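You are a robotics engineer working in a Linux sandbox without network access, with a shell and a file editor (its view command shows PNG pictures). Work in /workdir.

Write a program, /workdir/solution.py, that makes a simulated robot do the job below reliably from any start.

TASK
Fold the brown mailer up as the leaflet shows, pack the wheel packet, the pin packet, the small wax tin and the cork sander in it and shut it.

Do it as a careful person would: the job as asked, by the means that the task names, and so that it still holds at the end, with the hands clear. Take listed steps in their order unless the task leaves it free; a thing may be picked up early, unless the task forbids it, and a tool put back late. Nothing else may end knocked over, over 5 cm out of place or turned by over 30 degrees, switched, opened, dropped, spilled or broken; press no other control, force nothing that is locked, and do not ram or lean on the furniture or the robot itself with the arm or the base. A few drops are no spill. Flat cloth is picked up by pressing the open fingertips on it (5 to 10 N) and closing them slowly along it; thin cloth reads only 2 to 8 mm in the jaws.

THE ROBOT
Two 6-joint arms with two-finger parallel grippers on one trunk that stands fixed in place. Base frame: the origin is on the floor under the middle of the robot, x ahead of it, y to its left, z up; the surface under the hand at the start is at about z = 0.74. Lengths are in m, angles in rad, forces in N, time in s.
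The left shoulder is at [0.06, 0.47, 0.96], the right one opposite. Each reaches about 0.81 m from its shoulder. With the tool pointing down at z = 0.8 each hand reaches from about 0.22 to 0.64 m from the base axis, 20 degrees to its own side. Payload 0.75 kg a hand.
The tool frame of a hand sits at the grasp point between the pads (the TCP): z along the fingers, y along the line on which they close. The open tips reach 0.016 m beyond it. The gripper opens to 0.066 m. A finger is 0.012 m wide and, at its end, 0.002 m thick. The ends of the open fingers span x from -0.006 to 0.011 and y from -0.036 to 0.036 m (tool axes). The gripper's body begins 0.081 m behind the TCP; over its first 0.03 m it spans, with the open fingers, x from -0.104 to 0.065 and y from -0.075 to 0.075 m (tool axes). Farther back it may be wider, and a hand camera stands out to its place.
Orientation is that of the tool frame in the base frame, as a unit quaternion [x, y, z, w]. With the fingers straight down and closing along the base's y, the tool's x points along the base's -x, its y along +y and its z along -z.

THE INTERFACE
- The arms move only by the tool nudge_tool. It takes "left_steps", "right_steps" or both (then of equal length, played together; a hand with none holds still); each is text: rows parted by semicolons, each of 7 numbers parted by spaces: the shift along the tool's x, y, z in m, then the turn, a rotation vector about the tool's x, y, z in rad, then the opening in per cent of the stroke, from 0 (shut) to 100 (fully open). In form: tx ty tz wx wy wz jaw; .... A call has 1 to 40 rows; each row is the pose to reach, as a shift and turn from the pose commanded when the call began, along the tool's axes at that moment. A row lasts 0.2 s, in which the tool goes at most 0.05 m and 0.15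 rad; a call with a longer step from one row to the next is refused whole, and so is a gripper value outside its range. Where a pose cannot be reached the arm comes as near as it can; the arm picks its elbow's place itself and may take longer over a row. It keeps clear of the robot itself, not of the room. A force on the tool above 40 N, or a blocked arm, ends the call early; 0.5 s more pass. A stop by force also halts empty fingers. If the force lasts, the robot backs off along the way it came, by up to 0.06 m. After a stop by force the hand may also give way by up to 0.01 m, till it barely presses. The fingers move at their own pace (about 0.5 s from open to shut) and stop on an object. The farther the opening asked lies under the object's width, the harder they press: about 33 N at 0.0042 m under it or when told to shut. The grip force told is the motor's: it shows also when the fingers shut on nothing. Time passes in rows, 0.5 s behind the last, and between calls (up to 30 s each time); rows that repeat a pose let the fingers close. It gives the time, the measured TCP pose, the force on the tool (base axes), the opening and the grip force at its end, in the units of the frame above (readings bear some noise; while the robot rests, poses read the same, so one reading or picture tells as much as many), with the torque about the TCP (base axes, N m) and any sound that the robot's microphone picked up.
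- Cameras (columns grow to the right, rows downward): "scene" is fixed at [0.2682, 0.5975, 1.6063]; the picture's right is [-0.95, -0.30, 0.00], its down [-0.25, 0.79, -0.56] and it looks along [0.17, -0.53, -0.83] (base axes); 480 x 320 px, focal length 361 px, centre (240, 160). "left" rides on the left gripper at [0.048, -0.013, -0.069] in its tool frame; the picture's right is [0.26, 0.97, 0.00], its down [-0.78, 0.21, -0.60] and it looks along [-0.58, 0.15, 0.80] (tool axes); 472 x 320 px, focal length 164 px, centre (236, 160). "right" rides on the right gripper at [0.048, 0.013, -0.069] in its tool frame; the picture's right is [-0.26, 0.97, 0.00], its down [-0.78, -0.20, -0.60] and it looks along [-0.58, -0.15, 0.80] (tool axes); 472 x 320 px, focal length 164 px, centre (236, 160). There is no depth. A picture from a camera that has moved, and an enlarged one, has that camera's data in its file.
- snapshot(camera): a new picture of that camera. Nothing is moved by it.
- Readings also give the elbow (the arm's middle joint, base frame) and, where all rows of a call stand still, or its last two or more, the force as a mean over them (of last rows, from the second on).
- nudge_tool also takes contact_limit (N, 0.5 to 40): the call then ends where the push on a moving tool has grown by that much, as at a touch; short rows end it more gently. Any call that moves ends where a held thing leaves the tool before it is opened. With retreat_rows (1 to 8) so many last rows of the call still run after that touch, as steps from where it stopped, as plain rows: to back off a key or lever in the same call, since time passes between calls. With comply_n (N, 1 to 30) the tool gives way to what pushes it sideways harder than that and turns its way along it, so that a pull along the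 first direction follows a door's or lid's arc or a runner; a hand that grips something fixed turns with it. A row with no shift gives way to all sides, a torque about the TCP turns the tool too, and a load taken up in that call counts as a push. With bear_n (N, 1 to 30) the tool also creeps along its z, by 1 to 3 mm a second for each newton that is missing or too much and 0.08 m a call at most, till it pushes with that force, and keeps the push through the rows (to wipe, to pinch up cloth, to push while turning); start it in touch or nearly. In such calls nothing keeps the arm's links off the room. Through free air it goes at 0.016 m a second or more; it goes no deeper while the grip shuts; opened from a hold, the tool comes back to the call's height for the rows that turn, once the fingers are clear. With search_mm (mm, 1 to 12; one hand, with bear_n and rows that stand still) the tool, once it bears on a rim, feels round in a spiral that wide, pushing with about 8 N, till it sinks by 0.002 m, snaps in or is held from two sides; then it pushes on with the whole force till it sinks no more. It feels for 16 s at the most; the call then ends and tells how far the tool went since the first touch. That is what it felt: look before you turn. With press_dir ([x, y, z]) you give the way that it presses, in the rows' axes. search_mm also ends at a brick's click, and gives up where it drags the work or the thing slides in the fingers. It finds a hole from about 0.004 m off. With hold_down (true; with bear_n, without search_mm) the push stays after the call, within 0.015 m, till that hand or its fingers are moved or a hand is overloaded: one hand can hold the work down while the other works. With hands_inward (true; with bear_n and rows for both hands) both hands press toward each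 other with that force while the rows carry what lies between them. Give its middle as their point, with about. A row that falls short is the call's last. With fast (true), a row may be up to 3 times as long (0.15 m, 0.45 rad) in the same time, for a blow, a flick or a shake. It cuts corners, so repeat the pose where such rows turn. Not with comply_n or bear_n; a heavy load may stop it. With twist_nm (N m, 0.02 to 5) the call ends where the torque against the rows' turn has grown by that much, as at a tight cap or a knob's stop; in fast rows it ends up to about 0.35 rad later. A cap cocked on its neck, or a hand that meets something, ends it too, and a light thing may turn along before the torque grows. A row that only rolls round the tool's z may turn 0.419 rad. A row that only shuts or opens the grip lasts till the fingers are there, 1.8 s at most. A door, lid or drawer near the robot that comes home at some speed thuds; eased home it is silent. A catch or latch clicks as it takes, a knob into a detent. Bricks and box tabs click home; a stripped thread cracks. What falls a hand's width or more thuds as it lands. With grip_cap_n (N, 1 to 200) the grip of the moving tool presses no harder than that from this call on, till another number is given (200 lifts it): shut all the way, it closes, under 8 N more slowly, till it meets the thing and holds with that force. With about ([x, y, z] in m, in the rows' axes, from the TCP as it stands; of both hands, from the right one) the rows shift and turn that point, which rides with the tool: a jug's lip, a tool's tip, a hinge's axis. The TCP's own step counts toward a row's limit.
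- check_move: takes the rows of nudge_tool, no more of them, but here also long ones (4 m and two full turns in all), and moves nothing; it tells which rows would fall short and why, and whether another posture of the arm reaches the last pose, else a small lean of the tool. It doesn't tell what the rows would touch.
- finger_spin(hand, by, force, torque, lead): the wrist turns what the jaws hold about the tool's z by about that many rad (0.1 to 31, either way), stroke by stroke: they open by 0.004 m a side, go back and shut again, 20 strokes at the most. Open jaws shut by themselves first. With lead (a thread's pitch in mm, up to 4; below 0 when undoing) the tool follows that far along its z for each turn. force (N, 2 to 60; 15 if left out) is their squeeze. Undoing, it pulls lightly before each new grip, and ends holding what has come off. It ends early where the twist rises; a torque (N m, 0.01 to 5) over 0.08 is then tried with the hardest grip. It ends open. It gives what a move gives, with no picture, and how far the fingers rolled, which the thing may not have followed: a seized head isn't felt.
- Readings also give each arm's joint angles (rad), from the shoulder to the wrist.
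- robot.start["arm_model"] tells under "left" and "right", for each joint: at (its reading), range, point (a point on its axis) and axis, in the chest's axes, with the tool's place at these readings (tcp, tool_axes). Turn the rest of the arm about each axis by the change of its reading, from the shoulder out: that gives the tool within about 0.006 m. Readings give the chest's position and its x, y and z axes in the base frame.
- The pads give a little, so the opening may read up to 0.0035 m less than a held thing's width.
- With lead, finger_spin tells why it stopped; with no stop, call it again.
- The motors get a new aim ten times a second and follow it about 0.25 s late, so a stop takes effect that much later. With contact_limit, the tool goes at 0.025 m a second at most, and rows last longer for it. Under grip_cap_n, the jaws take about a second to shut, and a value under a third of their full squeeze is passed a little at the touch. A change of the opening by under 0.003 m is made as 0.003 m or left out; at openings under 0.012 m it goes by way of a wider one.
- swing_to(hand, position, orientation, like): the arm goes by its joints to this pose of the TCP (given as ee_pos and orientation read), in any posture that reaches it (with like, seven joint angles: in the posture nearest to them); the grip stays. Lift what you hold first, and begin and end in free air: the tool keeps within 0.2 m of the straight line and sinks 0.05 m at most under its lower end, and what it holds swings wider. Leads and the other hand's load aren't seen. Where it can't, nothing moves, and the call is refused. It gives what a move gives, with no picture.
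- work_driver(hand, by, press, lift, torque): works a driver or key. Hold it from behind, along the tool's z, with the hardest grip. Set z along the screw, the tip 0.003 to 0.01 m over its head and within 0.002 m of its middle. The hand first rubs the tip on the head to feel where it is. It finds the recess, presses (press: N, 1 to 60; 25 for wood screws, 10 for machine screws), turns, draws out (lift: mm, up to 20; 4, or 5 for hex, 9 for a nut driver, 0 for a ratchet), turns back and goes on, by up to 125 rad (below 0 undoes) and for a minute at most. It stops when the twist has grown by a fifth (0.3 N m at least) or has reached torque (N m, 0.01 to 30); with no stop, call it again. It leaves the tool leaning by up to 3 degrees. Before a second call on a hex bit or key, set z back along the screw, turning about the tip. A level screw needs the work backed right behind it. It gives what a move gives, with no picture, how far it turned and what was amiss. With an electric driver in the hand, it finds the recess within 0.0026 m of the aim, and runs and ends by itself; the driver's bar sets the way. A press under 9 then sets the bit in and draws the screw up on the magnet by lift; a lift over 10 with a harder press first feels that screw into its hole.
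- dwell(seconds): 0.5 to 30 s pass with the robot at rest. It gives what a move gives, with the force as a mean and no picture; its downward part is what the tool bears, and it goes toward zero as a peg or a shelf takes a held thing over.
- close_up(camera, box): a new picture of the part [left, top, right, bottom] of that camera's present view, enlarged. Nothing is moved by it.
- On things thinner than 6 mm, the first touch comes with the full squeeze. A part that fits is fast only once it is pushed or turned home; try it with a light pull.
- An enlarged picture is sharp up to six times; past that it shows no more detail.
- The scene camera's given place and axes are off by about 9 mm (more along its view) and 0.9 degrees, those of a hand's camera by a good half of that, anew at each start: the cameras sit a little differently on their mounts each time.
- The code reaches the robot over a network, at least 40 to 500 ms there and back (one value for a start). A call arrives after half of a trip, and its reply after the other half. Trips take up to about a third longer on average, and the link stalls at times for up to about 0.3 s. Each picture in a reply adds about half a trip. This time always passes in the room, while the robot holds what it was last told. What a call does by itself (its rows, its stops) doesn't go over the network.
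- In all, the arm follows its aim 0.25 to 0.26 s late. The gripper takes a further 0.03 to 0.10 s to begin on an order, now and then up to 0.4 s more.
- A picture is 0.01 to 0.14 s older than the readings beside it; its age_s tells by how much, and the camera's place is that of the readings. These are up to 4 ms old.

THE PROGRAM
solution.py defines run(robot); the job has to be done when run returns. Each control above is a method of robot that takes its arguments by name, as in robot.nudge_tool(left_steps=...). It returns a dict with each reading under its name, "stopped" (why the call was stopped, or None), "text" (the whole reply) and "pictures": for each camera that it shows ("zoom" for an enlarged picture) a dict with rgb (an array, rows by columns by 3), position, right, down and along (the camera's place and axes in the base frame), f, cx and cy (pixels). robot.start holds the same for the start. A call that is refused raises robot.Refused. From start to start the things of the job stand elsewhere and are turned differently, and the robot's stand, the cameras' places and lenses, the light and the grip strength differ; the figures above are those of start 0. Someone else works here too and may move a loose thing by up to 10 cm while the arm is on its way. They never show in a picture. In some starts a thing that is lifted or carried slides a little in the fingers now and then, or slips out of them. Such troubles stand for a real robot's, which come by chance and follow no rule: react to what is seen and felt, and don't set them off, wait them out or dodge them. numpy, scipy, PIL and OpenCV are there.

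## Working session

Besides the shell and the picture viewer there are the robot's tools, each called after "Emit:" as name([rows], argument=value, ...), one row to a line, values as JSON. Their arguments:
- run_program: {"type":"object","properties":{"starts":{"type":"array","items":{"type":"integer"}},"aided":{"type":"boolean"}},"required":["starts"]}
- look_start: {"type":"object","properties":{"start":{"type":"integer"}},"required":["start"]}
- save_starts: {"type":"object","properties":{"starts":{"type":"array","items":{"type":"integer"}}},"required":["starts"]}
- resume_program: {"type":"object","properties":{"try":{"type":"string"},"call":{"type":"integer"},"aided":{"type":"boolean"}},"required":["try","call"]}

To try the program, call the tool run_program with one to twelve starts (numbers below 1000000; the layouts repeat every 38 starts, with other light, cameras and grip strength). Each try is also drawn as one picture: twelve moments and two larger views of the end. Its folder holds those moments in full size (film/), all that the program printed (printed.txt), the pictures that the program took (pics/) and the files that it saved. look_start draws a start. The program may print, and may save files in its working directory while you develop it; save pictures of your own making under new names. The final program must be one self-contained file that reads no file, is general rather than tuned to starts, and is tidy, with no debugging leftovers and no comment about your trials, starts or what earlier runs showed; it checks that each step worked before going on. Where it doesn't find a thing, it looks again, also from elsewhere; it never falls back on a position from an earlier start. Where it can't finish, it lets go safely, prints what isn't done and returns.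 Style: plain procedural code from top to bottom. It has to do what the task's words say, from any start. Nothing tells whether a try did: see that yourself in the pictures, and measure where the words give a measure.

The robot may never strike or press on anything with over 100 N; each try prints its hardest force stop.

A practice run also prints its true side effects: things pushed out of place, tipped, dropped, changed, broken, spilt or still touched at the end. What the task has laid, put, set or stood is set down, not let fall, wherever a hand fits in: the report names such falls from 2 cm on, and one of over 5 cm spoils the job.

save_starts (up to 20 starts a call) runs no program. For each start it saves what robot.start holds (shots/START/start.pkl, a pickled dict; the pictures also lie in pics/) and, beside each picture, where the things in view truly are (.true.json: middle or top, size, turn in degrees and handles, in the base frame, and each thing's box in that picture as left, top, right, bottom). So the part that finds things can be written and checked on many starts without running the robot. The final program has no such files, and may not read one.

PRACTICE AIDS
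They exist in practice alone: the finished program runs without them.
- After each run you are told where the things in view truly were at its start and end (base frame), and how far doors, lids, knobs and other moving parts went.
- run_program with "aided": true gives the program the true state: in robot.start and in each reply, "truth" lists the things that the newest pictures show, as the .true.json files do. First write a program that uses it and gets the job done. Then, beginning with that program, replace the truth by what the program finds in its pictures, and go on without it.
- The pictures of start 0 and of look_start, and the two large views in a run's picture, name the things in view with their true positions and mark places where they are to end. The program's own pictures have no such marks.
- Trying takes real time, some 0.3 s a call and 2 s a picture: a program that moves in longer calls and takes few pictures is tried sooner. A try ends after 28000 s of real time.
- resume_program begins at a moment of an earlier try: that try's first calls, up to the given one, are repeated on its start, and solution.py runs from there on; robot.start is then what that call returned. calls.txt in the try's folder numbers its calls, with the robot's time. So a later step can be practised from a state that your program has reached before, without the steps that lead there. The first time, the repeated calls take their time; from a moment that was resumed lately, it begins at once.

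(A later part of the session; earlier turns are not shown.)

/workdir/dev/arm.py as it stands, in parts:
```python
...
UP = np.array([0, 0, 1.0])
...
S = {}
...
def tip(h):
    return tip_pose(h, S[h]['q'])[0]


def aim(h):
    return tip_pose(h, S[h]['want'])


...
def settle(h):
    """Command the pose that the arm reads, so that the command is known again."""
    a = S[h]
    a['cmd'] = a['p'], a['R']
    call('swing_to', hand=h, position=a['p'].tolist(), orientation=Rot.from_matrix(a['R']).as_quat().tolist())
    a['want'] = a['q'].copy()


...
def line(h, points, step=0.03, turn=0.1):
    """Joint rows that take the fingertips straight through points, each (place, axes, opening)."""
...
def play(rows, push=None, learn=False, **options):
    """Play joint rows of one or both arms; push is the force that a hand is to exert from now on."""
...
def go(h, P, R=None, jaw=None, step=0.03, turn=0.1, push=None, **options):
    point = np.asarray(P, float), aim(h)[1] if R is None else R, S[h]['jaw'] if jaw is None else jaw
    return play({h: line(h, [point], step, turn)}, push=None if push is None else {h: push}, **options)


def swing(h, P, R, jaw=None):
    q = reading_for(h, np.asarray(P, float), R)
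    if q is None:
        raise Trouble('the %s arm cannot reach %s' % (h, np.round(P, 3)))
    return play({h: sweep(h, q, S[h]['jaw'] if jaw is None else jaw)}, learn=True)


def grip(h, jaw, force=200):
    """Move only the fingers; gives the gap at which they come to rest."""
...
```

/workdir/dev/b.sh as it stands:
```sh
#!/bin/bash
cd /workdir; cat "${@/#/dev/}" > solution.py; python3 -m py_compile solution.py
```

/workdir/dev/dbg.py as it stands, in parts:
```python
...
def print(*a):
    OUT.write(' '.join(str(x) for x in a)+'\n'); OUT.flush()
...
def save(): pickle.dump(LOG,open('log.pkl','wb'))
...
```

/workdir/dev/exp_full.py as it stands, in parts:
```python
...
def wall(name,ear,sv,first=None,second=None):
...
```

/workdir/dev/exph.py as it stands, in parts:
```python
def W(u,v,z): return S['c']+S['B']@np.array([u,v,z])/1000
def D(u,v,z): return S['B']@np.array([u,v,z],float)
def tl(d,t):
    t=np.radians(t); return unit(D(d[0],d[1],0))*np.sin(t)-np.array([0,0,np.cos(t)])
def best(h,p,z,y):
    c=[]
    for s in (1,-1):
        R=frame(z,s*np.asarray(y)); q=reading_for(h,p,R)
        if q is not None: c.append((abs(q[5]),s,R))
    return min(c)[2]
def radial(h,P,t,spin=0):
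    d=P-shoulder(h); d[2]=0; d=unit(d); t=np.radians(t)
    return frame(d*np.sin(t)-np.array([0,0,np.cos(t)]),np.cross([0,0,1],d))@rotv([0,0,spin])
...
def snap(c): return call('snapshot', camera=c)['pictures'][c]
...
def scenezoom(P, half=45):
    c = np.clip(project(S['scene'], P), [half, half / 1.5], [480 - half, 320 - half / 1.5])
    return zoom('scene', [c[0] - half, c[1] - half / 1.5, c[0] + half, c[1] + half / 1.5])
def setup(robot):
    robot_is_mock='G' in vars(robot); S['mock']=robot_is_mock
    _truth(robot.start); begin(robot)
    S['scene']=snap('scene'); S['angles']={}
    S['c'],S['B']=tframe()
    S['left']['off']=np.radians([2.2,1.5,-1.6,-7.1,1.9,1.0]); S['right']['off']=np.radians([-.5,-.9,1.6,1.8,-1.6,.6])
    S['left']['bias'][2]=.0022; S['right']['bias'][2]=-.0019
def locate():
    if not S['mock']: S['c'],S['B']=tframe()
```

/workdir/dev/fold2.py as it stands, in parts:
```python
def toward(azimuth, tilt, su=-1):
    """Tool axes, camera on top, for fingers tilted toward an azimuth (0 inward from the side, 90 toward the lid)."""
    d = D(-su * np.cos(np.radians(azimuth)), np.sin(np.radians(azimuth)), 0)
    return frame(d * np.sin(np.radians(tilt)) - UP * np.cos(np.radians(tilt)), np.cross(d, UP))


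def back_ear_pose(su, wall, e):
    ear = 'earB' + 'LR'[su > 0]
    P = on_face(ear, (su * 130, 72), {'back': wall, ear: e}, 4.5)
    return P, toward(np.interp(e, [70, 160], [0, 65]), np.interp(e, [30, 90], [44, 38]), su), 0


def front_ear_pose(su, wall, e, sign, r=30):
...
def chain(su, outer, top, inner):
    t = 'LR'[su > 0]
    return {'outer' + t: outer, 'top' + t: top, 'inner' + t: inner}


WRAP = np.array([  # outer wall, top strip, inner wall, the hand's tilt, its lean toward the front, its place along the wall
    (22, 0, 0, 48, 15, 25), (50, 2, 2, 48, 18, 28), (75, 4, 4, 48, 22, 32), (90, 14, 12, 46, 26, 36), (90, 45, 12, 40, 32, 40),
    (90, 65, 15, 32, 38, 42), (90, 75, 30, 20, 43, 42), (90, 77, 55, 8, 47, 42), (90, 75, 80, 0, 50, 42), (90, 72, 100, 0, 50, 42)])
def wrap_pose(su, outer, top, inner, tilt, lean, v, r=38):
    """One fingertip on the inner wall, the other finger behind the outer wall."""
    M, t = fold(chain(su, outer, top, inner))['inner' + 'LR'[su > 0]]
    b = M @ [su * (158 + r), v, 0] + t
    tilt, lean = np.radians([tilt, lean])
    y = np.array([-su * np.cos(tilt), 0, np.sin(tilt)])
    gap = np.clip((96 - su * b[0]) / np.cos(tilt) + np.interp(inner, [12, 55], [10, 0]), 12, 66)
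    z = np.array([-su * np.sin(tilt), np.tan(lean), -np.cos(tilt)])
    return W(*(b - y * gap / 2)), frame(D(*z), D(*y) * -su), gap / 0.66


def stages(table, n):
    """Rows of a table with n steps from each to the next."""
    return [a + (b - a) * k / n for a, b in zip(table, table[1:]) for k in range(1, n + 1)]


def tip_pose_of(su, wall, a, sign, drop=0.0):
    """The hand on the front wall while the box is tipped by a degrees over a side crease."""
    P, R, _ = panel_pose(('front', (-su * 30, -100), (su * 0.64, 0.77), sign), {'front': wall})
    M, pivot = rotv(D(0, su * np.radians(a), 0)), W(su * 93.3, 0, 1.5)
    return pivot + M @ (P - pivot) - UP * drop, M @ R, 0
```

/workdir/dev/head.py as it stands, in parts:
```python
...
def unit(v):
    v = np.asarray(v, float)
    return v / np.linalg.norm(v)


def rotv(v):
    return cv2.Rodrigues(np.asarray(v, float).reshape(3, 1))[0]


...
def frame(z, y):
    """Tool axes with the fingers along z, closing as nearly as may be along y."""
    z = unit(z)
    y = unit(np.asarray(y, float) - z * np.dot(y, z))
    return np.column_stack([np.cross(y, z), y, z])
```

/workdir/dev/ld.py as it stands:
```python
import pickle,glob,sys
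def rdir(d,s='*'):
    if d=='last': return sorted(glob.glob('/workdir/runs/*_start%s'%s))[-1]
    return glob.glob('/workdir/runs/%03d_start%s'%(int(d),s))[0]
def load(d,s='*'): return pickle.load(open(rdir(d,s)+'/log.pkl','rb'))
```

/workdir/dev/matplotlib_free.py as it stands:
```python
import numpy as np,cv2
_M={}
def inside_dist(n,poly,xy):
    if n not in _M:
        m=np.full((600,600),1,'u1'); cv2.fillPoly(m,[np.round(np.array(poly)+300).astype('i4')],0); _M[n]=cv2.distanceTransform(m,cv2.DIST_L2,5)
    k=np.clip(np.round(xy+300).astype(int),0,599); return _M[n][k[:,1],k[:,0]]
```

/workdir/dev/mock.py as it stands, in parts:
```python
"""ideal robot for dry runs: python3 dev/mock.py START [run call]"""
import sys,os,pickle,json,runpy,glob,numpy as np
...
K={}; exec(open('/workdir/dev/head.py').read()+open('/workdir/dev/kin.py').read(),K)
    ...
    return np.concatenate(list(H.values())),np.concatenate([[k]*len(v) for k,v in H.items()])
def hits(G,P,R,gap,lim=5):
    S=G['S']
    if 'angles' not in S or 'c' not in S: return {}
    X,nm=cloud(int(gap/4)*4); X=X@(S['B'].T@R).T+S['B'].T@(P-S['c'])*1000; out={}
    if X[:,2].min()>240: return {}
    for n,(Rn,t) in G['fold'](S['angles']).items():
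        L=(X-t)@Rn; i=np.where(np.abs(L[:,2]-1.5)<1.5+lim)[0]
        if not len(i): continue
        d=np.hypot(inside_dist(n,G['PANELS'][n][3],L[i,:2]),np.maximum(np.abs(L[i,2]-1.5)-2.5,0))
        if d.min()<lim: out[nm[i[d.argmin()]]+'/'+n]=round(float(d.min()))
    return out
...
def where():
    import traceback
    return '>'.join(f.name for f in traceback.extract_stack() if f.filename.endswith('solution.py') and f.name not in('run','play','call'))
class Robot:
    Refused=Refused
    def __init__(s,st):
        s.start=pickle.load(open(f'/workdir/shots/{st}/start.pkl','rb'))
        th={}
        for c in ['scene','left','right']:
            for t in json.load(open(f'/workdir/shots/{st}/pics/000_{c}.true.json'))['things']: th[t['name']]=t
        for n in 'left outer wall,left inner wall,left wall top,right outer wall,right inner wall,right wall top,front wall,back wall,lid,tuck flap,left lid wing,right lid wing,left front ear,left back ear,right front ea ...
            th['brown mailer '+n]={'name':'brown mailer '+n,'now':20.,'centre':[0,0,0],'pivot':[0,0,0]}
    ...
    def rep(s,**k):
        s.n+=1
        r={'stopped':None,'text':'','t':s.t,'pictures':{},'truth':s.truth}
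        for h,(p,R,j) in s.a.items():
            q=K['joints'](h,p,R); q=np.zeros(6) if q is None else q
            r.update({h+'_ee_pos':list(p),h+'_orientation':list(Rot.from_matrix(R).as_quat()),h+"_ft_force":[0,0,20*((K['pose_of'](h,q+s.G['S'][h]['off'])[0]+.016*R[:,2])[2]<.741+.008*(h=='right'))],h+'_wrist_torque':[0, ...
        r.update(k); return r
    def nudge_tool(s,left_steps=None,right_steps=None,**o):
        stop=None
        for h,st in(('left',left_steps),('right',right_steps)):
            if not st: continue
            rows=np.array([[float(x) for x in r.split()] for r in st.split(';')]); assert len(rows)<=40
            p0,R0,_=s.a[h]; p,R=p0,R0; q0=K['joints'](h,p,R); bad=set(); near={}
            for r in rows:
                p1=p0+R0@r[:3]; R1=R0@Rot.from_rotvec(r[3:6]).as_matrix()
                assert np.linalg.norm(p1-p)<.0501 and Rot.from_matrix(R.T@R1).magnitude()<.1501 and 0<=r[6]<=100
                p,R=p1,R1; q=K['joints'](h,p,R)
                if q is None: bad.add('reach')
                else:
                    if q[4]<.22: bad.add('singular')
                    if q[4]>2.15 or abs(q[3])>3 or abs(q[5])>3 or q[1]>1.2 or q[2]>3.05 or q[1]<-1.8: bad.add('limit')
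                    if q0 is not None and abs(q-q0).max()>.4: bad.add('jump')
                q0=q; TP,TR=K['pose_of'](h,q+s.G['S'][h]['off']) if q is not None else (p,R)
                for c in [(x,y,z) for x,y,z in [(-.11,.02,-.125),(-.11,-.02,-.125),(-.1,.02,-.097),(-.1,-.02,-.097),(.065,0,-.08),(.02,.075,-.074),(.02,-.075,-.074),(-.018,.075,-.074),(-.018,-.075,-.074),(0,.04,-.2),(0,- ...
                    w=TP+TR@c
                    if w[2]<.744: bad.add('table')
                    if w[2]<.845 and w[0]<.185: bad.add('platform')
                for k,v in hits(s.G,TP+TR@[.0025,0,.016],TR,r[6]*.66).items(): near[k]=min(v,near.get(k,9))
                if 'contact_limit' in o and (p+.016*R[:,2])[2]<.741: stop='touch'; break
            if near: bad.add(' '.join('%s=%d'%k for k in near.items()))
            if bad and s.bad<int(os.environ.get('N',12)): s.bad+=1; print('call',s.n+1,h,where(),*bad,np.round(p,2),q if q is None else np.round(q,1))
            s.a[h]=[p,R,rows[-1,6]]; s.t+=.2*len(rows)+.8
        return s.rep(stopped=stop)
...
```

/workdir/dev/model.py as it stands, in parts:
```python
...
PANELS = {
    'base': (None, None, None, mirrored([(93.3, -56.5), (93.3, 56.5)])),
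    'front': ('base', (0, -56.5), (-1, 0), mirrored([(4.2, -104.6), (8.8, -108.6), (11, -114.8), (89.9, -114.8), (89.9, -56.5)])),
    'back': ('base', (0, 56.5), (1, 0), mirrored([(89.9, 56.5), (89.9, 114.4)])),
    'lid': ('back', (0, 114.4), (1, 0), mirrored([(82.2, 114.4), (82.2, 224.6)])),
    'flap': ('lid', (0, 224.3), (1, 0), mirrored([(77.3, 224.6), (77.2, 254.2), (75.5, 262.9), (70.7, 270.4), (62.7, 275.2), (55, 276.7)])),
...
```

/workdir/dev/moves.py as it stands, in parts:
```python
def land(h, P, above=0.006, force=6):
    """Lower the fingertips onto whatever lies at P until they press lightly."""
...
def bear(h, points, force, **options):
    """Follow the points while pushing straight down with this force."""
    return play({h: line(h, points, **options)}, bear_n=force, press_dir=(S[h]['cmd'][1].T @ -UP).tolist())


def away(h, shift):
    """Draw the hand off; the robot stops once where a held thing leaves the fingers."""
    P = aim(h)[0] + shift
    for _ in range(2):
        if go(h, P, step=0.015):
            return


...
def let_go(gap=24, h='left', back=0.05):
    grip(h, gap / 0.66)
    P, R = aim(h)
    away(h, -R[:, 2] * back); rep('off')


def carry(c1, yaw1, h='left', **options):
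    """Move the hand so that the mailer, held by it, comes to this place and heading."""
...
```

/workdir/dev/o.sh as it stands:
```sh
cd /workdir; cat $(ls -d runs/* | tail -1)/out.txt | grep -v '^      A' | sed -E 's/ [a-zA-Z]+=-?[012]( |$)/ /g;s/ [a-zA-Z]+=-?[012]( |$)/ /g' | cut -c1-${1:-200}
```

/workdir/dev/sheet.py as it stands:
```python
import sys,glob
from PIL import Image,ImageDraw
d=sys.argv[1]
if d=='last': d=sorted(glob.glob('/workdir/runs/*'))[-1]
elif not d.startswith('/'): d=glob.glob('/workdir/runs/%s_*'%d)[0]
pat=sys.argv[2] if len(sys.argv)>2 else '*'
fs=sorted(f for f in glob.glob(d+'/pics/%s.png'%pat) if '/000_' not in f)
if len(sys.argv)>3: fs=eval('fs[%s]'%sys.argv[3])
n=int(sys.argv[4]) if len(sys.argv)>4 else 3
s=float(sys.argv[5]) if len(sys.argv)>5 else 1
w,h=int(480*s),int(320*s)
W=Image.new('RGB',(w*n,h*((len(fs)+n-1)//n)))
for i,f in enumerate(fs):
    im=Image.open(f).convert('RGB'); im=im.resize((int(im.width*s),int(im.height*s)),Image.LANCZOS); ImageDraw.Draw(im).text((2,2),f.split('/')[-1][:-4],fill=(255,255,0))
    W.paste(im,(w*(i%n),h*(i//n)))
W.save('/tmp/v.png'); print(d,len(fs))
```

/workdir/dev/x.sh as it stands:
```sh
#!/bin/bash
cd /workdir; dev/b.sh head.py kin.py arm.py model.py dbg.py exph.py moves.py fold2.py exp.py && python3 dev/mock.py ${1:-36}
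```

```bash
cd /workdir; python3 - <<'E'
s=open('dev/mock.py').read()
s=s.replace("def hits(G,P,R,gap,lim=5):","def hits(G,P,R,gap,elbow=None,lim=5):")
s=s.replace("    if X[:,2].min()>240: return {}\n","""    if elbow is not None:
        a=S['B'].T@(P-R[:,2]*.216-S['c'])*1000; b=S['B'].T@(elbow-S['c'])*1000; d=(b-a)/np.linalg.norm(b-a); e=np.cross(d,[0,0,1]); e/=np.linalg.norm(e); f=np.cross(d,e)
        A=np.array([a+d*s+42*(e*np.cos(t)+f*np.sin(t)) for s in range(-30,300,9) for t in np.arange(0,6.28,.25)])
        X=np.r_[X,A]; nm=np.r_[nm,['arm']*len(A)]
    if X[:,2].min()>290: return {}
""")
s=s.replace("TR,r[6]*.66).items()","TR,r[6]*.66,None if q is None else K['shoulder'](h)+.3059*(K['rotv']([0,0,-K['SIDE'][h]*q[0]])@K['rotv']([0,q[1]+.1962,0]))[:,2]).items()")
open('dev/mock.py','w').write(s)
E
cat > dev/steps.py <<'E'


def pic(u=-80, half=60): scenezoom(W(u,0,40),half)
def look(t,u=-80):
    pic(u); rep(t)


def follow(h, points, **options):
    """Play through the points, going on where the robot stops because the card leaves the fingers."""
    for _ in range(3):
        if play({h: line(h, points)}, **options):
            return
        near = np.argmin([np.linalg.norm(p[0] - tip(h)) for p in points])
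        points = points[min(near + 1, len(points) - 1):]


def park():
    away('right', UP * 0.1 - unit(aim('right')[1][:, 2] * [1, 1, 0]) * 0.05)
    P = np.array([0.35, -0.35, 0.95])
    swing('right', P, radial('right', P, 0)); settle('right')


def hold_wall(su, force=16, h='right'):
    """Pin the mailer by the top of a finished side wall."""
    P, R = W(su * 84, -14, 60), toward(0, 45, su)
    swing(h, P + UP * 0.08 + D(su * 0.05, 0, 0), R, 75)
    land(h, P, force=4)
    play({h: line(h, [(aim(h)[0], R, 75)] * 6)}, bear_n=force, press_dir=(S[h]['cmd'][1].T @ -UP).tolist(), hold_down=True)
    rep('held', h)


def ears(su, back, front, sign, h='left'):
    t = 'LR'[su > 0]
    P, R, _ = back_ear_pose(su, back, -20)
    out = D(su * .05, 0, .05)
    swing(h, P + out + UP * .08, R, 0); go(h, P + out, learn=True); S['angles']['earB' + t] = np.nan; go(h, P, step=.015, learn=True); rep('behind')
    follow(h, [back_ear_pose(su, back, e) for e in range(-15, 166, 5)]); rep('peak')
    follow(h, [back_ear_pose(su, back, e) for e in range(150, 69, -10)])
    away(h, -aim(h)[1][:, 2] * .07); rep('off'); S['angles']['earB' + t] = 85
    P, R, j = front_ear_pose(su, front, -10, sign)
    out = D(0, -.012, 0)
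    swing(h, P + out + UP * .08, R, j); S['angles']['earF' + t] = np.nan; go(h, P + out, learn=True, step=.015); go(h, P, step=.006); rep('before')
    follow(h, [front_ear_pose(su, front, e, sign) for e in range(-6, 163, 4)]); rep('peak')
    follow(h, [front_ear_pose(su, front, e, sign) for e in range(150, 69, -10)])
    away(h, UP * .08); rep('off'); S['angles']['earF' + t] = 85


def tip_over(su, wall, sign, station, h='left'):
    P, R, _ = tip_pose_of(su, wall, 0, sign)
    swing(h, P - R[:, 2] * .05 + UP * .07, R, 60); go(h, P - R[:, 2] * .04, learn=True); go(h, P, step=.01); rep('at wall')
    grip(h, 0); rep('gripped')
    A = S['angles']; S['angles'] = {k: np.nan for k in PANELS}
    play({h: line(h, [tip_pose_of(su, wall, e, sign, .002 * min(1, e / 20)) for e in range(4, 81, 4)])}); look('tipped', 0)
    play({h: line(h, [tip_pose_of(su, wall, e, sign) for e in range(76, -1, -4)] + [tip_pose_of(su, 91, 0, sign)])}); rep('down')
    if station: carry(*station); rep('carried')
    let_go(40); S['angles'] = A; A.update(chain(su, 35, 0, 0)); away(h, UP * .1)


def wrap(su, h='left'):
    P, R, j = wrap_pose(su, *WRAP[0])
    out = D(su * .05, 0, .015)
    swing(h, P + out + UP * .12, R, j); go(h, P + out, learn=True); S['angles'].update(chain(su, np.nan, 0, 0)); go(h, P, step=.015); rep('behind')
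    S['angles'].update({k + 'LR'[su > 0]: np.nan for k in ('earF', 'earB')})
    follow(h, [wrap_pose(su, *r) for r in stages(WRAP[:6], 6)]); rep('over')
    follow(h, [wrap_pose(su, *r) for r in stages(WRAP[5:], 6)]); rep('wrapped')
    grip(h, 0, 12); look('squeezed', su * 80)
    for f in (10, 16, 22, 22):
        bear(h, [(*aim(h), 0)] * 5, f); rep('bear')
    grip(h, 36); rep('open'); away(h, -aim(h)[1][:, 2] * .03 + UP * .07); settle(h); look('off', su * 80)
    S['angles'].update(chain(su, 90, 80, 100))


def press_top(su, h='left'):
    P = W(su * 87, -34, 63); R = best(h, P, tl((0, 1), 5), D(0, 1, 0))
    swing(h, P + UP * .07 + D(0, -.02, 0), R, 0); go(h, P + UP * .02, learn=True); go(h, P + UP * .003, step=.005, learn=True)
    for f in (12, 22):
        bear(h, [(*aim(h), 0)] * 8, f); rep('press %d' % f)
    away(h, UP * .06); settle(h); look('off', su * 80)
    S['angles'].update(chain(su, 90, 90, 90))


def move_by_wall(su, legs, h='left'):
    P = W(su * 90, -18, 34); R = frame(tl((0, 1), 6), D(-su, 0, 0) * -su)
    swing(h, P + UP * .08, R, 55); go(h, P + UP * .04, learn=True); go(h, P, step=.01); grip(h, 0); rep('gripped')
    for leg in legs:
        carry(*leg); rep('carried')
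    grip(h, 55); away(h, UP * .09)
E
cat > dev/exp.py <<'E'
def run(robot):
    setup(robot)
    try:
        S['angles']={'back':89,'front':88,'earBL':90,'earFL':90,'earBR':-10,'earFR':-20,**chain(-1,90,90,90)}
        h='left'
        park()
        move_by_wall(-1,[((.43,.30),-215),((.38,.24),75)])
        swing(h,W(120,-60,200),aim(h)[1]); snap('scene'); locate()
        hold_wall(-1); snap('scene'); locate(); look('held',0)
        ears(1,88,88,-1); look('ears',60)
    except Trouble as e: print('TROUBLE',e)
    finally:
        save()
E
sed -i 's/fold2.py exp.py/fold2.py steps.py exp.py/' dev/x.sh;  BOX=.427,.308,-125 dev/x.sh; grep TROUBLE /tmp/mock/out.txt
```

```text
call 8 left move_by_wall>swing f-/flap=0 [0.46 0.39 0.89] [0.1 0.2 1.9 0.2 0.9 2.6]
call 11 left move_by_wall>grip f-/outerL=1 f+/topL=0 f+/innerL=1 f+/earFL=4 [0.46 0.4  0.79] [0.1 0.4 2.  0.2 0.6 2.6]
call 12 left move_by_wall>grip f-/outerL=1 f+/topL=0 f+/innerL=1 f+/earFL=4 [0.46 0.4  0.79] [0.1 0.4 2.  0.2 0.6 2.6]
call 13 left move_by_wall>carry f-/outerL=4 f+/topL=1 f+/innerL=3 f+/outerL=4 cam/wingL=0 cam/lid=0 f-/wingL=0 f-/lid=0 f+/lid=0 wrist/flap=0 motor/flap=0 f-/topL=2 f-/innerL=4 rail/wingL=0 f+/wingL=0 motor/wingL=0 rail/lid=0 lump/wingL=0 arm/flap=2 [0.52 0.26 0.8 ] [0.3 0.7 1.4 0.2 1.  1.3]
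call 14 left move_by_wall>carry f-/outerL=2 f+/topL=0 f+/innerL=2 f+/earFL=4 cam/wingL=0 cam/lid=2 f-/wingL=0 f+/lid=0 wrist/flap=0 f+/wingL=0 motor/flap=0 rail/lid=0 motor/wingL=2 [0.38 0.14 0.81] [0.7 0.6 1.6 0.2 1.  0.5]
ok 36 32 calls 57 s
TROUBLE the right hand felt nothing where the mailer should lie
```

```bash
cd /workdir; python3 - <<'E'
s=open('dev/mock.py').read()
s=s.replace("[2]<.741+.008*(h=='right'))]","[2]<landing(h))]")
s=s.replace("class Robot:","""def landing(h):
    f=sys._getframe()
    while f:
        if f.f_code.co_name=='land' and f.f_locals['h']==h: return f.f_locals['P'][2]+.002*(h=='right')-.002
        f=f.f_back
    return .741
class Robot:""")
s=s.replace("    if 'angles' not in S or 'c' not in S: return {}","    if 'angles' not in S or 'c' not in S or 'carry' in where() or 'grip' in where(): return {}")
open('dev/mock.py','w').write(s)
s=open('dev/steps.py').read()
s=s.replace('''def park():''','''def via(h, P, R, jaw, u):
    """Turn the hand in front of the mailer, clear of its lid, on the way to P."""
    swing(h, W(np.clip((tip(h) - S['c']) @ D(1000, 0, 0), -130, 130), -90, 170), aim(h)[1])
    swing(h, W(u, -90, 180), R, jaw)
    swing(h, P, R)


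def park():''')
s=s.replace("swing(h, P + UP * .08, R, 55);","via(h, P + UP * .08, R, 55, su * 90);")
s=s.replace("swing(h, P + out + UP * .08, R, 0);","via(h, P + out + UP * .08, R, 0, su * 150);")
s=s.replace("swing(h, P + out + UP * .08, R, j); S","via(h, P + out + UP * .08, R, j, su * 100); S")
s=s.replace("swing(h, P - R[:, 2] * .05 + UP * .07, R, 60);","via(h, P - R[:, 2] * .05 + UP * .07, R, 60, -su * 60);")
s=s.replace("swing(h, P + out + UP * .12, R, j);","via(h, P + out + UP * .12, R, j, su * 160);")
s=s.replace("swing(h, P + UP * .07 + D(0, -.02, 0), R, 0);","via(h, P + UP * .07 + D(0, -.02, 0), R, 0, su * 90);")
open('dev/steps.py','w').write(s)
s=open('dev/exp.py').read()
s=s.replace("look('ears',60)","""look('ears',60)
        park(); tip_over(1,88,1,None); swing(h,W(120,-90,180),aim(h)[1]); snap('scene'); locate()
        hold_wall(-1); snap('scene'); locate(); wrap(1); press_top(1); park()""").replace("W(120,-60,200)","W(120,-90,180)")
open('dev/exp.py','w').write(s)
E
BOX=.427,.308,-125 N=30 dev/x.sh; grep TROUBLE /tmp/mock/out.txt
```

```text
ok 36 95 calls 198 s
TROUBLE the left arm cannot reach [0.49  0.302 0.91 ]
```

```bash
cd /workdir; python3 - <<'E'
s=open('dev/steps.py').read()
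s=s.replace("-130, 130), -90, 170), aim(h)[1])","-130, 130), -90, 150), upright(aim(h)[1]))").replace("swing(h, W(u, -90, 180), R, jaw)","swing(h, W(u, -90, 150), upright(R), jaw)")
s=s.replace("def via(",'''def upright(R):
    axis = np.cross(R[:, 2], -UP)
    return rotv(axis / np.sinc(np.arcsin(min(1, np.linalg.norm(axis))) / np.pi)) @ R


def via(''')
open('dev/steps.py','w').write(s)
s=open('dev/exp.py').read()
s=s.replace("W(120,-90,180),aim(h)[1]","W(120,-90,150),upright(aim(h)[1])")
open('dev/exp.py','w').write(s)
E
BOX=.427,.308,-125 N=30 dev/x.sh; grep TROUBLE /tmp/mock/out.txt
```

```text
ok 36 108 calls 220 s
```

Emit:
resume_program(try="053_start36", call=310, aided=true)

```text
start 36: the program ran to its end; ended at 767 s after 113 calls; force stops 0; side effects: none; picture: runs/054_start36/film.png
truly, at the start (base frame, m): brown mailer middle [0.33, 0.13, 0.741], turned -84.0 degrees; wheel packet middle [0.423, -0.206, 0.765], turned -6.0 degrees; brown mailer inside top [0.334, 0.13, 0.743], turned -84.0 degrees; pin packet middle [0.421, -0.278, 0.765], turned 7.0 degrees; small wax tin middle [0.329, -0.206, 0.765], turned -90.0 degrees; cork sander middle [0.329, -0.278, 0.765], turned -12.0 degrees; goods board middle [0.375, -0.24, 0.748], turned -90.0 degrees; brown mailer right outer wall middle [0.343, 0.008, 0.741], turned to -0.0 degrees (shut 90.0, open 0.0); brown mailer right back ear middle [0.426, 0.024, 0.741], turned to 0.0 degrees (shut 90.0, open 0.0); brown mailer back wall middle [0.416, 0.139, 0.741], turned to -0.0 degrees (shut 90.0, open 0.0); brown mailer right wall top middle [0.346, -0.024, 0.741], turned to 0.0 degrees (shut 90.0, open 0.0); brown mailer right front ear middle [0.258, 0.007, 0.741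], turned to -0.0 degrees (shut 90.0, open 0.0); brown mailer front wall middle [0.246, 0.121, 0.741], turned to 0.0 degrees (shut 90.0, open 0.0); brown mailer right inner wall middle [0.35, -0.056, 0.741], turned to 0.0 degrees (shut 90.0, open 0.0); brown mailer right lid wing middle [0.51, 0.045, 0.741], turned to 0.0 degrees (shut 90.0, open 0.0); brown mailer lid middle [0.499, 0.147, 0.741], turned to -0.0 degrees (shut 90.0, open 0.0)
truly, at the end (base frame, m): brown mailer middle [0.383, 0.196, 0.741], turned 73.0 degrees; wheel packet middle [0.423, -0.206, 0.765], turned -6.0 degrees; brown mailer inside top [0.38, 0.197, 0.743], turned 73.0 degrees; pin packet middle [0.421, -0.278, 0.765], turned 7.0 degrees; small wax tin middle [0.329, -0.206, 0.765], turned -90.0 degrees; cork sander middle [0.329, -0.278, 0.765], turned -12.0 degrees; brown mailer right inner wall middle [0.418, 0.308, 0.807], turned to 36.1 degrees (shut 90.0, open 0.0); brown mailer right wall top middle [0.424, 0.327, 0.783], turned to 56.9 degrees (shut 90.0, open 0.0); brown mailer right lid wing middle [0.358, 0.312, 0.855], turned to 0.7 degrees (shut 90.0, open 0.0); brown mailer right front ear middle [0.44, 0.273, 0.769], turned to 89.0 degrees (shut 90.0, open 0.0); brown mailer right outer wall middle [0.418, 0.306, 0.76], turned to 40.4 degrees (shut 90.0, open 0.0); brown mailer right back ear middle [0.38, 0.293, 0.77], turned to 85.5 degrees (shut 90.0, open 0.0); brown mailer lid middle [0.327, 0.214, 0.854], turned to 0.1 degrees (shut 90.0, open 0.0); brown mailer front wall middle [0.437, 0.179, 0.77], turned to 90.2 degrees (shut 90.0, open 0.0); brown mailer back wall middle [0.329, 0.213, 0.771], turned to 88.8 degrees (shut 90.0, open 0.0); brown mailer tuck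 flap middle [0.326, 0.214, 0.935], turned to -0.0 degrees (shut 90.0, open 0.0)
truly, parts that move: brown mailer right outer wall turns from 90 (shut) to 0 (open) degrees: -0 at the start, -2.7 to 90.4 on the way, 40.4 at the end; brown mailer right back ear turns from 90 (shut) to 0 (open) degrees: 0 at the start, -9.6 to 165.9 on the way, 85.5 at the end; brown mailer back wall turns from 90 (shut) to 0 (open) degrees: -0 at the start, -0 to 88.8 on the way, 88.8 at the end; brown mailer right wall top turns from 90 (shut) to 0 (open) degrees: 0 at the start, -0.4 to 98.1 on the way, 56.9 at the end; brown mailer right front ear turns from 90 (shut) to 0 (open) degrees: -0 at the start, -20.8 to 169 on the way, 89 at the end; brown mailer front wall turns from 90 (shut) to 0 (open) degrees: 0 at the start, 0 to 90.4 on the way, 90.2 at the end; brown mailer right inner wall turns from 90 (shut) to 0 (open) degrees: 0 at the start, 0 to 64.5 on the way, 36.1 at the end; brown mailer right lid wing turns from 90 (shut) to 0 (open) degrees: 0 at the start, 0 to 0.8 on the way, 0.7 at the end
```

```bash
cd /workdir; dev/o.sh 200; python3 dev/sheet.py last '*zoom*' -6: 3 1.0
```

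```text
#14 gripped l [-89.4 -16.9  32.6] F [ 1. -2.  6.] g8.5 | box [4. 1. 1.] -125.0 0 back=88 earBL=90 earFL=90 front=90 innerL=88 outerL=90 topL=93 
#15 carried l [-89.9 -18.5  32.9] F [7. 1. 2.] g8.5 | box [-4. -0.  2.] 146.0 0 back=88 earBL=90 earFL=90 front=90 innerL=88 outerL=90 topL=93 
#16 carried l [-90.5 -20.3  35.8] F [-4. -7. -2.] g8.5 | box [-2. -6.  2.] 76.0 1 back=88 earBL=90 earFL=90 front=90 innerL=88 outerL=90 topL=93 
#33 held r [-79.2 -15.9  61. ] F [-8.  1. 15.] g50.0 | box [1. 0. 1.] 76.0 0 back=88 earBL=90 earFL=90 earFR=-21 front=90 innerL=87 outerL=90 topL=93 
#35 held l [121.7 -85.5 152.6] F [-0. -3. -1.] g36.5 | box [0. 0. 1.] 76.0 0 back=88 earBL=90 earFR=-21 front=90 innerL=87 outerL=90 topL=94 
#40 behind l [125.4  78.5  14.2] F [ 1. -1.  2.] g0.0 | box [ 1. -1.  1.] 76.0 0 earBL=90 earBR=-6 innerL=86 outerL=90 topL=94 
#41 peak l [51.4 39.3 18.8] F [-0. -7. -3.] g0.0 | box [ 2. -0.  1.] 75.0 0 back=88 earBL=90 earBR=166 front=90 innerL=86 outerL=90 topL=94 
#43 off l [154.7  19.   73.2] F [-2.  2. -3.] g0.0 | box [ 2. -0.  1.] 75.0 0 earBL=90 earBR=86 innerL=86 outerL=90 topL=94 
#48 before l [ 87.9 -71.8  39.4] F [ 0. -8. -3.] g58.0 | box [ 2. -0.  1.] 75.0 0 earBL=90 earBR=86 earFR=-18 front=90 innerL=86 outerL=90 topL=94 
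#50 peak l [ 61.5 -52.9  40.4] F [1. 7. 2.] g15.0 | box [4. 1. 1.] 77.0 0 back=88 earBL=90 earBR=86 earFR=169 front=90 innerL=86 outerL=90 topL=94 
#52 off l [ 85.6 -49.8 120.2] F [ 0.  2. -4.] g59.6 | box [4. 1. 1.] 77.0 0 back=88 earBL=90 earFR=89 front=90 innerL=86 outerL=90 topL=94 
#53 ears l [ 85.6 -49.8 120.2] F [ 0.  2. -4.] g59.6 | box [4. 1. 1.] 77.0 0 back=88 earBL=90 earFR=89 front=90 innerL=86 outerL=90 topL=94 
#61 at wall l [-31.3 -59.7  47.3] F [-5. -6. -2.] g39.6 | box [-21.   2.   1.] 77.0 0 back=88 earBL=90 earBR=86 earFR=89 front=90 innerL=86 outerL=90 topL=93 
#63 gripped l [-30.4 -59.2  45.8] F [-5. -7.  0.] g2.7 | box [-21.  -4.   2.] 76.0 1 back=89 earBL=90 earBR=86 earFR=89 front=90 innerL=86 outerL=90 topL=93 
#65 tipped l [114.7 -57.8 128.5] F [-2.  6.  1.] g2.5 | box [ 69.  -2. 110.] 75.0 79 back=89 earBL=90 earBR=87 earFR=88 front=90 innerL=86 outerL=90 outerR=64 topL=93
#66 down l [-31.3 -56.2  46.9] F [-5. -7. -2.] g2.7 | box [-20.  -2.   2.] 76.0 0 back=89 earBL=90 earBR=85 earFR=88 front=90 innerL=86 outerL=90 topL=93 
#68 off l [-63.  -53.9  83.1] F [6. 7. 1.] g39.6 | box [-20.  -2.   1.] 76.0 0 back=89 earBL=90 earFR=88 front=90 innerL=86 outerL=90 topL=93 
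#80 held r [-78.5 -13.8  60.2] F [-6.  2. 13.] g50.3 | box [ 1. -1.  1.] 76.0 0 back=89 earBL=90 earFR=88 front=90 innerL=86 outerL=90 topL=94 
#86 behind l [193.   22.8  34.2] F [ 4. -6. -3.] g11.5 | box [1. 0. 1.] 76.0 0 earBL=90 earBR=85 front=90 innerL=86 outerL=90 outerR=34 topL=94 
#87 over l [77.6 39.7 54. ] F [0. 7. 3.] g61.0 | box [ 1. -1.  1.] 76.0 0 earBL=90 earBR=90 earFR=90 innerL=86 innerR=12 outerL=90 outerR=90 topL=94 topR=70
#88 wrapped l [90.8 39.6 29.2] F [ 1. -5. 13.] g19.6 | box [ 1. -1.  1.] 76.0 0 earBL=90 earBR=89 earFR=90 innerL=86 innerR=63 outerL=90 outerR=89 topL=94 topR=98
#90 squeezed l [90.9 39.7 29.2] F [  0. -10.  15.] g19.7 | box [ 1. -1.  1.] 76.0 0 earBL=90 earBR=89 earFR=90 innerL=86 innerR=63 outerL=90 outerR=89 topL=94 topR=97
#91 bear l [90.7 40.  29.3] F [ 4. -8. 12.] g19.7 | box [ 2. -0.  1.] 76.0 0 earBL=90 earBR=89 earFR=90 innerL=86 innerR=63 outerL=90 outerR=89 topL=94 topR=97
#92 bear l [90.7 40.  29.2] F [ 5. -6. 16.] g19.7 | box [2. 0. 1.] 76.0 0 earBL=90 earBR=89 earFR=90 innerL=86 innerR=64 outerL=90 outerR=89 topL=94 topR=97
#93 bear l [90.4 40.3 28.3] F [ 6.  1. 22.] g20.2 | box [2. 0. 1.] 76.0 0 earBL=90 earBR=89 earFR=90 innerL=86 innerR=64 outerL=90 outerR=89 topL=94 topR=97
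#94 bear l [90.4 40.1 27.9] F [ 6.  3. 24.] g20.2 | box [2. 0. 1.] 76.0 0 earBL=90 earBR=90 earFR=90 innerL=86 innerR=64 outerL=90 outerR=89 topL=94 topR=96
#96 open l [87.6 42.1 18. ] F [2. 2. 8.] g25.2 | box [ 2. -0.  1.] 76.0 0 earBL=90 earBR=90 earFR=90 innerL=86 innerR=61 outerL=90 outerR=90 topL=94 topR=98 
move cut short: stopped in row 7 (left hand): the held thing left the tool; the commanded pose is now the measured one
#100 off l [ 85.1  17.  118.6] F [ 0. -1.  2.] g23.4 | box [ 5. -5.  4.] 74.0 2 earBL=90 earBR=86 innerL=86 innerR=36 outerL=90 topL=94 topR=57 
#106 press 12 l [ 85.9 -34.7  62.5] F [ 0.  5. 15.] g0.0 | box [ 5. -5.  1.] 74.0 0 earBL=90 earBR=90 earFR=89 innerL=86 innerR=52 outerL=90 outerR=41 topL=95 topR=71 
#107 press 22 l [ 84.  -41.   62.1] F [ 0.  6. 19.] g0.0 | box [ 5. -8.  1.] 72.0 0 earBL=90 earBR=92 earFR=91 innerL=86 innerR=56 outerL=90 outerR=41 topL=95 topR=67 
#110 off l [ 87.9 -34.4  96.7] F [ 0. -1.  2.] g0.0 | box [ 5. -8.  1.] 72.0 0 earBL=90 earFR=89 innerL=86 innerR=36 outerL=90 outerR=45 topL=95 topR=57 
/workdir/runs/054_start36 6
```

View /tmp/v.png

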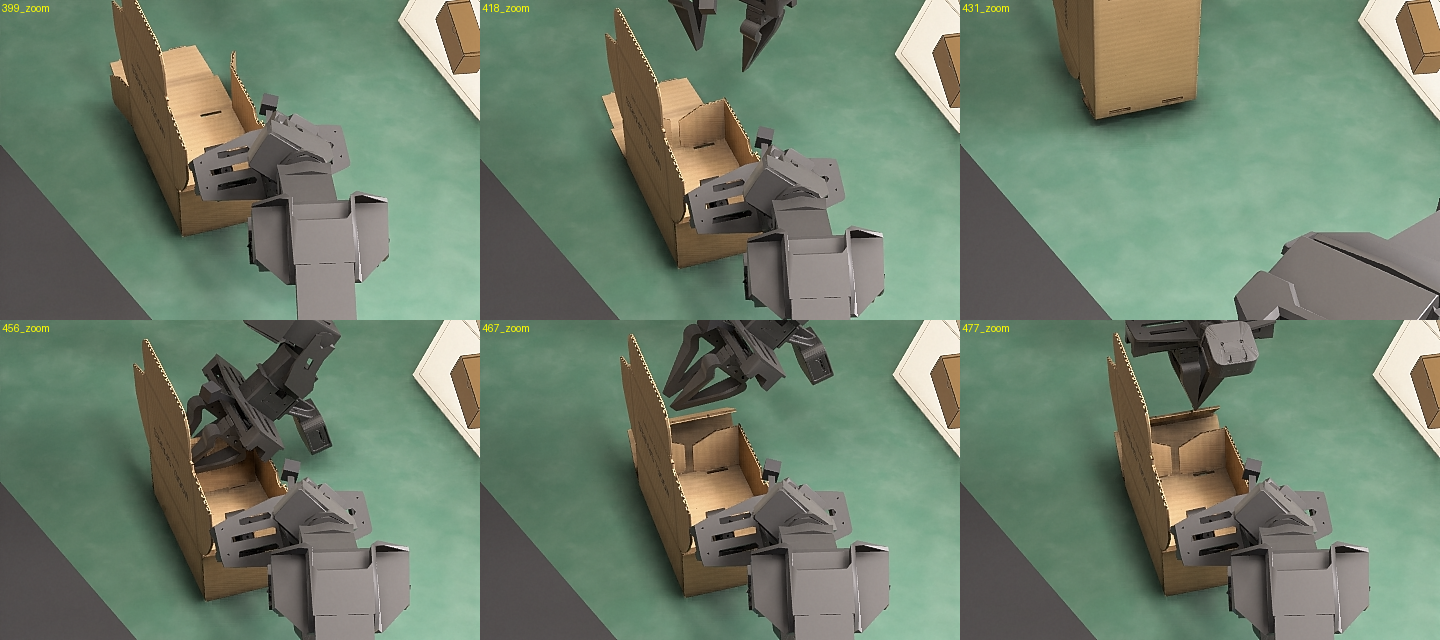

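```bash
cd /workdir
cat > /tmp/a.py <<'E'
import sys; sys.path.insert(0,'/workdir/dev')
from ld import *; import numpy as np
np.set_printoptions(precision=1,suppress=True,linewidth=160)
for run,a,b in((52,18,35),(54,84,91)):
    L=load(run,'36')
    for i in range(a,b):
        n,ar,r=L[i]
        if n!='nudge_tool': continue
        s=r['state']['left']; w=L[i+1][2]['state']['left']['want']
        print(run,i+1,'q',s['q'],'want-q mrad',(w-s['q'])*1000,'way',s['way'],'F',np.array(r['left_ft_force']),'fg',r['left_finger_force'],len(ar['left_steps'].split(';')),r['stopped'] and 'STOP')
E
python3 /tmp/a.py; grep -n "5[0-9][0-9]\. \|6[0-9][0-9]\." runs/054_start36/calls.txt | sed -n '1p;$p'; python3 - <<'E'
import sys; sys.path.insert(0,'/workdir/dev')
from ld import *
L=load(54,'36')
for k in (53,68,80,83): print(k,L[k-1][0],L[k-1][2].get('t'))
E
```

```text
52 19 q [-0.4  1.1  0.9  0.8  1.7  2.2] want-q mrad [-3.5 -7.9 10.9  2.6  1.2  0. ] way [ 1.  1. -1. -1. -1. -1.] F [-9.3 -4.2  1.6] fg 0.1 4 None
52 20 q [-0.3  0.9  1.2  0.9  1.5  2.1] want-q mrad [ 0.4  5.5 -4.5  1.3  3.2  5.3] way [ 1. -1.  1.  1. -1. -1.] F [ 8.4  2.3 -3. ] fg 0.2 4 None
52 21 q [-0.3  0.8  1.4  0.9  1.4  2.1] want-q mrad [ 0.4  0.6  5.2  2.5 -0.2  4.2] way [ 1. -1.  1.  1. -1. -1.] F [ 7.5  3.1 -2.6] fg 0.0 6 None
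52 22 q [-0.2  0.6  1.6  1.   1.3  2.1] want-q mrad [ 2.9 -1.2  6.8  5.2 -1.3 -1.2] way [ 1. -1.  1.  1. -1. -1.] F [ 6.3  1.8 -2.3] fg 0.0 6 None
52 23 q [-0.2  0.6  1.8  1.1  1.1  2. ] want-q mrad [ 5.6  5.5  4.1  6.   2.1 -2.6] way [ 1.  -0.6  1.   1.  -1.  -1. ] F [4.7 4.7 0.1] fg 0.0 6 None
52 24 q [-0.2  0.5  1.9  1.3  0.9  1.8] want-q mrad [ 6.1  5.9  2.7  2.9  2.  -7.5] way [ 1. -1.  1.  1. -1. -1.] F [ 5.5  3.7 -1.7] fg 0.1 6 None
52 25 q [-0.1  0.5  2.1  1.5  0.8  1.5] want-q mrad [ 2.8  6.  -1.3 -3.2 -0.4  6.4] way [ 1. -1.  1.  1. -1. -1.] F [ 4.1  2.1 -1.3] fg 0.6 6 None
52 26 q [-0.1  0.5  2.2  1.8  0.6  1.1] want-q mrad [-4.3  9.8  2.  -1.5  7.4 -9.7] way [ 1. -1.  1.  1. -1. -1.] F [ 4.5  1.4 -1.1] fg 0.3 6 None
52 27 q [0.  0.5 2.3 2.3 0.5 0.6] want-q mrad [-0.6 11.6  4.1 -2.3  5.2 -1.1] way [ 1.  1.  1.  1. -1. -1.] F [2.6 1.5 4. ] fg 1.2 6 None
52 28 q [0.  0.5 2.3 2.6 0.6 0.2] want-q mrad [0. 0. 0. 0. 0. 0.] way [ 1.  1.  1.  1.  1. -1.] F [ 0.9 -0.3  0.3] fg 2.0 6 STOP
52 29 q [0.  0.5 2.3 2.6 0.6 0.2] want-q mrad [ 1.9 12.9  1.4  4.4  4.7 -3. ] way [ 1.  1.  1. -1. -1. -1.] F [4.  1.1 0.8] fg 4.0 1 None
52 30 q [0.  0.5 2.3 2.6 0.6 0.2] want-q mrad [0. 0. 0. 0. 0. 0.] way [-1.  1. -1. -1.  1.  1.] F [0.3 0.5 0. ] fg 4.4 6 STOP
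52 31 q [0.  0.5 2.3 2.6 0.6 0.2] want-q mrad [ -0.6  17.7   2.6 -10.8  -2.1   1.4] way [-0.1  1.   1.  -1.   0.6  0.9] F [2.9 1.  2.2] fg 3.8 1 None
52 32 q [0.  0.5 2.3 2.6 0.6 0.2] want-q mrad [ 7.3 17.9  1.5 -3.8 -4.1 -5.6] way [-0.1  1.   1.  -1.   0.6  0.9] F [3.3 4.7 0.6] fg 23.1 1 None
52 33 q [0.  0.5 2.3 2.6 0.6 0.2] want-q mrad [ 7.3 17.9  1.5 -3.8 -4.1 -3.6] way [-0.1  1.   1.  -1.   0.6  0.9] F [2.1 3.9 0.6] fg 22.8 1 None
52 35 q [0.  0.5 2.3 2.6 0.6 0.2] want-q mrad [ 7.3 17.4  0.8 -6.8 -6.1  0.4] way [-0.1  1.   1.  -1.   0.6  0.9] F [3.3 3.4 2.5] fg 10.3 1 None
54 85 q [-0.3  0.7  1.6  0.6  1.5 -0.9] want-q mrad [ 2.3 -1.8  9.4  2.9 -1.8 -2.5] way [-1.  1. -1. -1. -1. -1.] F [-5.2 -1.   2.3] fg 0.1 4 None
54 86 q [-0.2  0.7  1.7  0.7  1.4 -0.8] want-q mrad [ -2.9  -2.9   8.7  -0.1  -1.8 -10.3] way [ 1. -1.  1.  1. -1.  1.] F [ 6.8  2.1 -3. ] fg 0.0 4 None
54 87 q [ 0.2  0.7  1.6  0.6  1.5 -0.4] want-q mrad [ 1.9 -0.1  5.8 -0.2  0.6 -0.4] way [ 1.  1. -1. -1.  1.  1.] F [-6.4  1.8  2.8] fg 0.2 30 None
54 88 q [0.4 0.9 1.4 0.2 1.7 0.1] want-q mrad [  5.2   7.3   7.2   5.5 -13.4  14. ] way [-1.   1.   0.9 -1.  -1.  -1. ] F [ 5.4  0.  12.7] fg 21.1 24 None
54 89 q [0.4 0.9 1.4 0.2 1.7 0.1] want-q mrad [  6.7   7.3   6.5   3.5 -13.4  14. ] way [-1.   1.   0.9 -1.  -1.  -1. ] F [10.1 -2.1 14.3] fg 11.5 1 None
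54 91 q [0.4 0.9 1.4 0.2 1.7 0.1] want-q mrad [  6.2   8.4   4.8   3.5 -12.4   9. ] way [ 1.  1.  1.  1. -1.  1.] F [ 8.8  2.3 12.9] fg 12.5 5 None
345:345 600.1 s close_up
388:388 699.3 s nudge_tool
53 close_up None
68 nudge_tool 682.8
80 nudge_tool 702.2
83 nudge_tool 707.7
```

```bash
cd /workdir; python3 - <<'E'
s=open('dev/fold2.py').read()
a=s.index('WRAP = '); b=s.index('    """One fingertip on the inner wall')
s=s[:a]+'''WRAP = np.array([  # outer wall, top strip, inner wall; the hand's tilt and its lean toward the front; its place on the inner wall
    (22, 0, 0, 48, 15, 25, 42), (50, 2, 2, 48, 18, 28, 42), (75, 4, 4, 48, 22, 32, 42), (90, 14, 12, 46, 26, 36, 43),
    (90, 45, 12, 40, 32, 40, 44), (90, 62, 15, 32, 38, 42, 42), (90, 70, 35, 20, 43, 42, 37), (90, 70, 62, 8, 47, 42, 32),
    (90, 70, 85, 0, 50, 42, 28), (90, 70, 102, 0, 50, 42, 27)])


def wrap_pose(su, outer, top, inner, tilt, lean, v, r):
'''+s[b:]
open('dev/fold2.py','w').write(s)
s=open('dev/steps.py').read()
s=s.replace("    away('right', UP * 0.1 - unit","    away('right', UP * 0.04)\n    away('right', UP * 0.06 - unit")
s=s.replace("""    follow(h, [wrap_pose(su, *r) for r in stages(WRAP[5:], 6)]); rep('wrapped')
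    grip(h, 0, 12);""","""    for k in range(5,9): follow(h, [wrap_pose(su, *r) for r in stages(WRAP[k:k+2], 6)]); rep('wrapped')
    grip(h, 0, 16);""")
open('dev/steps.py','w').write(s)
E
cat > dev/exp.py <<'E'
def run(robot):
    setup(robot)
    try:
        S['angles']={'back':89,'front':88,'earBL':90,'earFL':90,'earBR':85,'earFR':85,**chain(-1,90,90,90),**chain(1,34,0,0)}
        h='left'
        hold_wall(-1); snap('scene'); locate(); wrap(1); press_top(1); park()
    except Trouble as e: print('TROUBLE',e)
    finally:
        save()
E
BOX=.375,.219,76 N=5 dev/x.sh; grep TROUBLE /tmp/mock/out.txt; grep -B1 -A5 ' 682.8 ' runs/054_start36/calls.txt
```

```text
ok 36 49 calls 78 s
377 681.3 s nudge_tool
378 682.8 s nudge_tool
379 684.9 s nudge_tool
380 687.1 s nudge_tool
381 687.3 s snapshot
382 692.7 s nudge_tool
383 694.6 s nudge_tool
```

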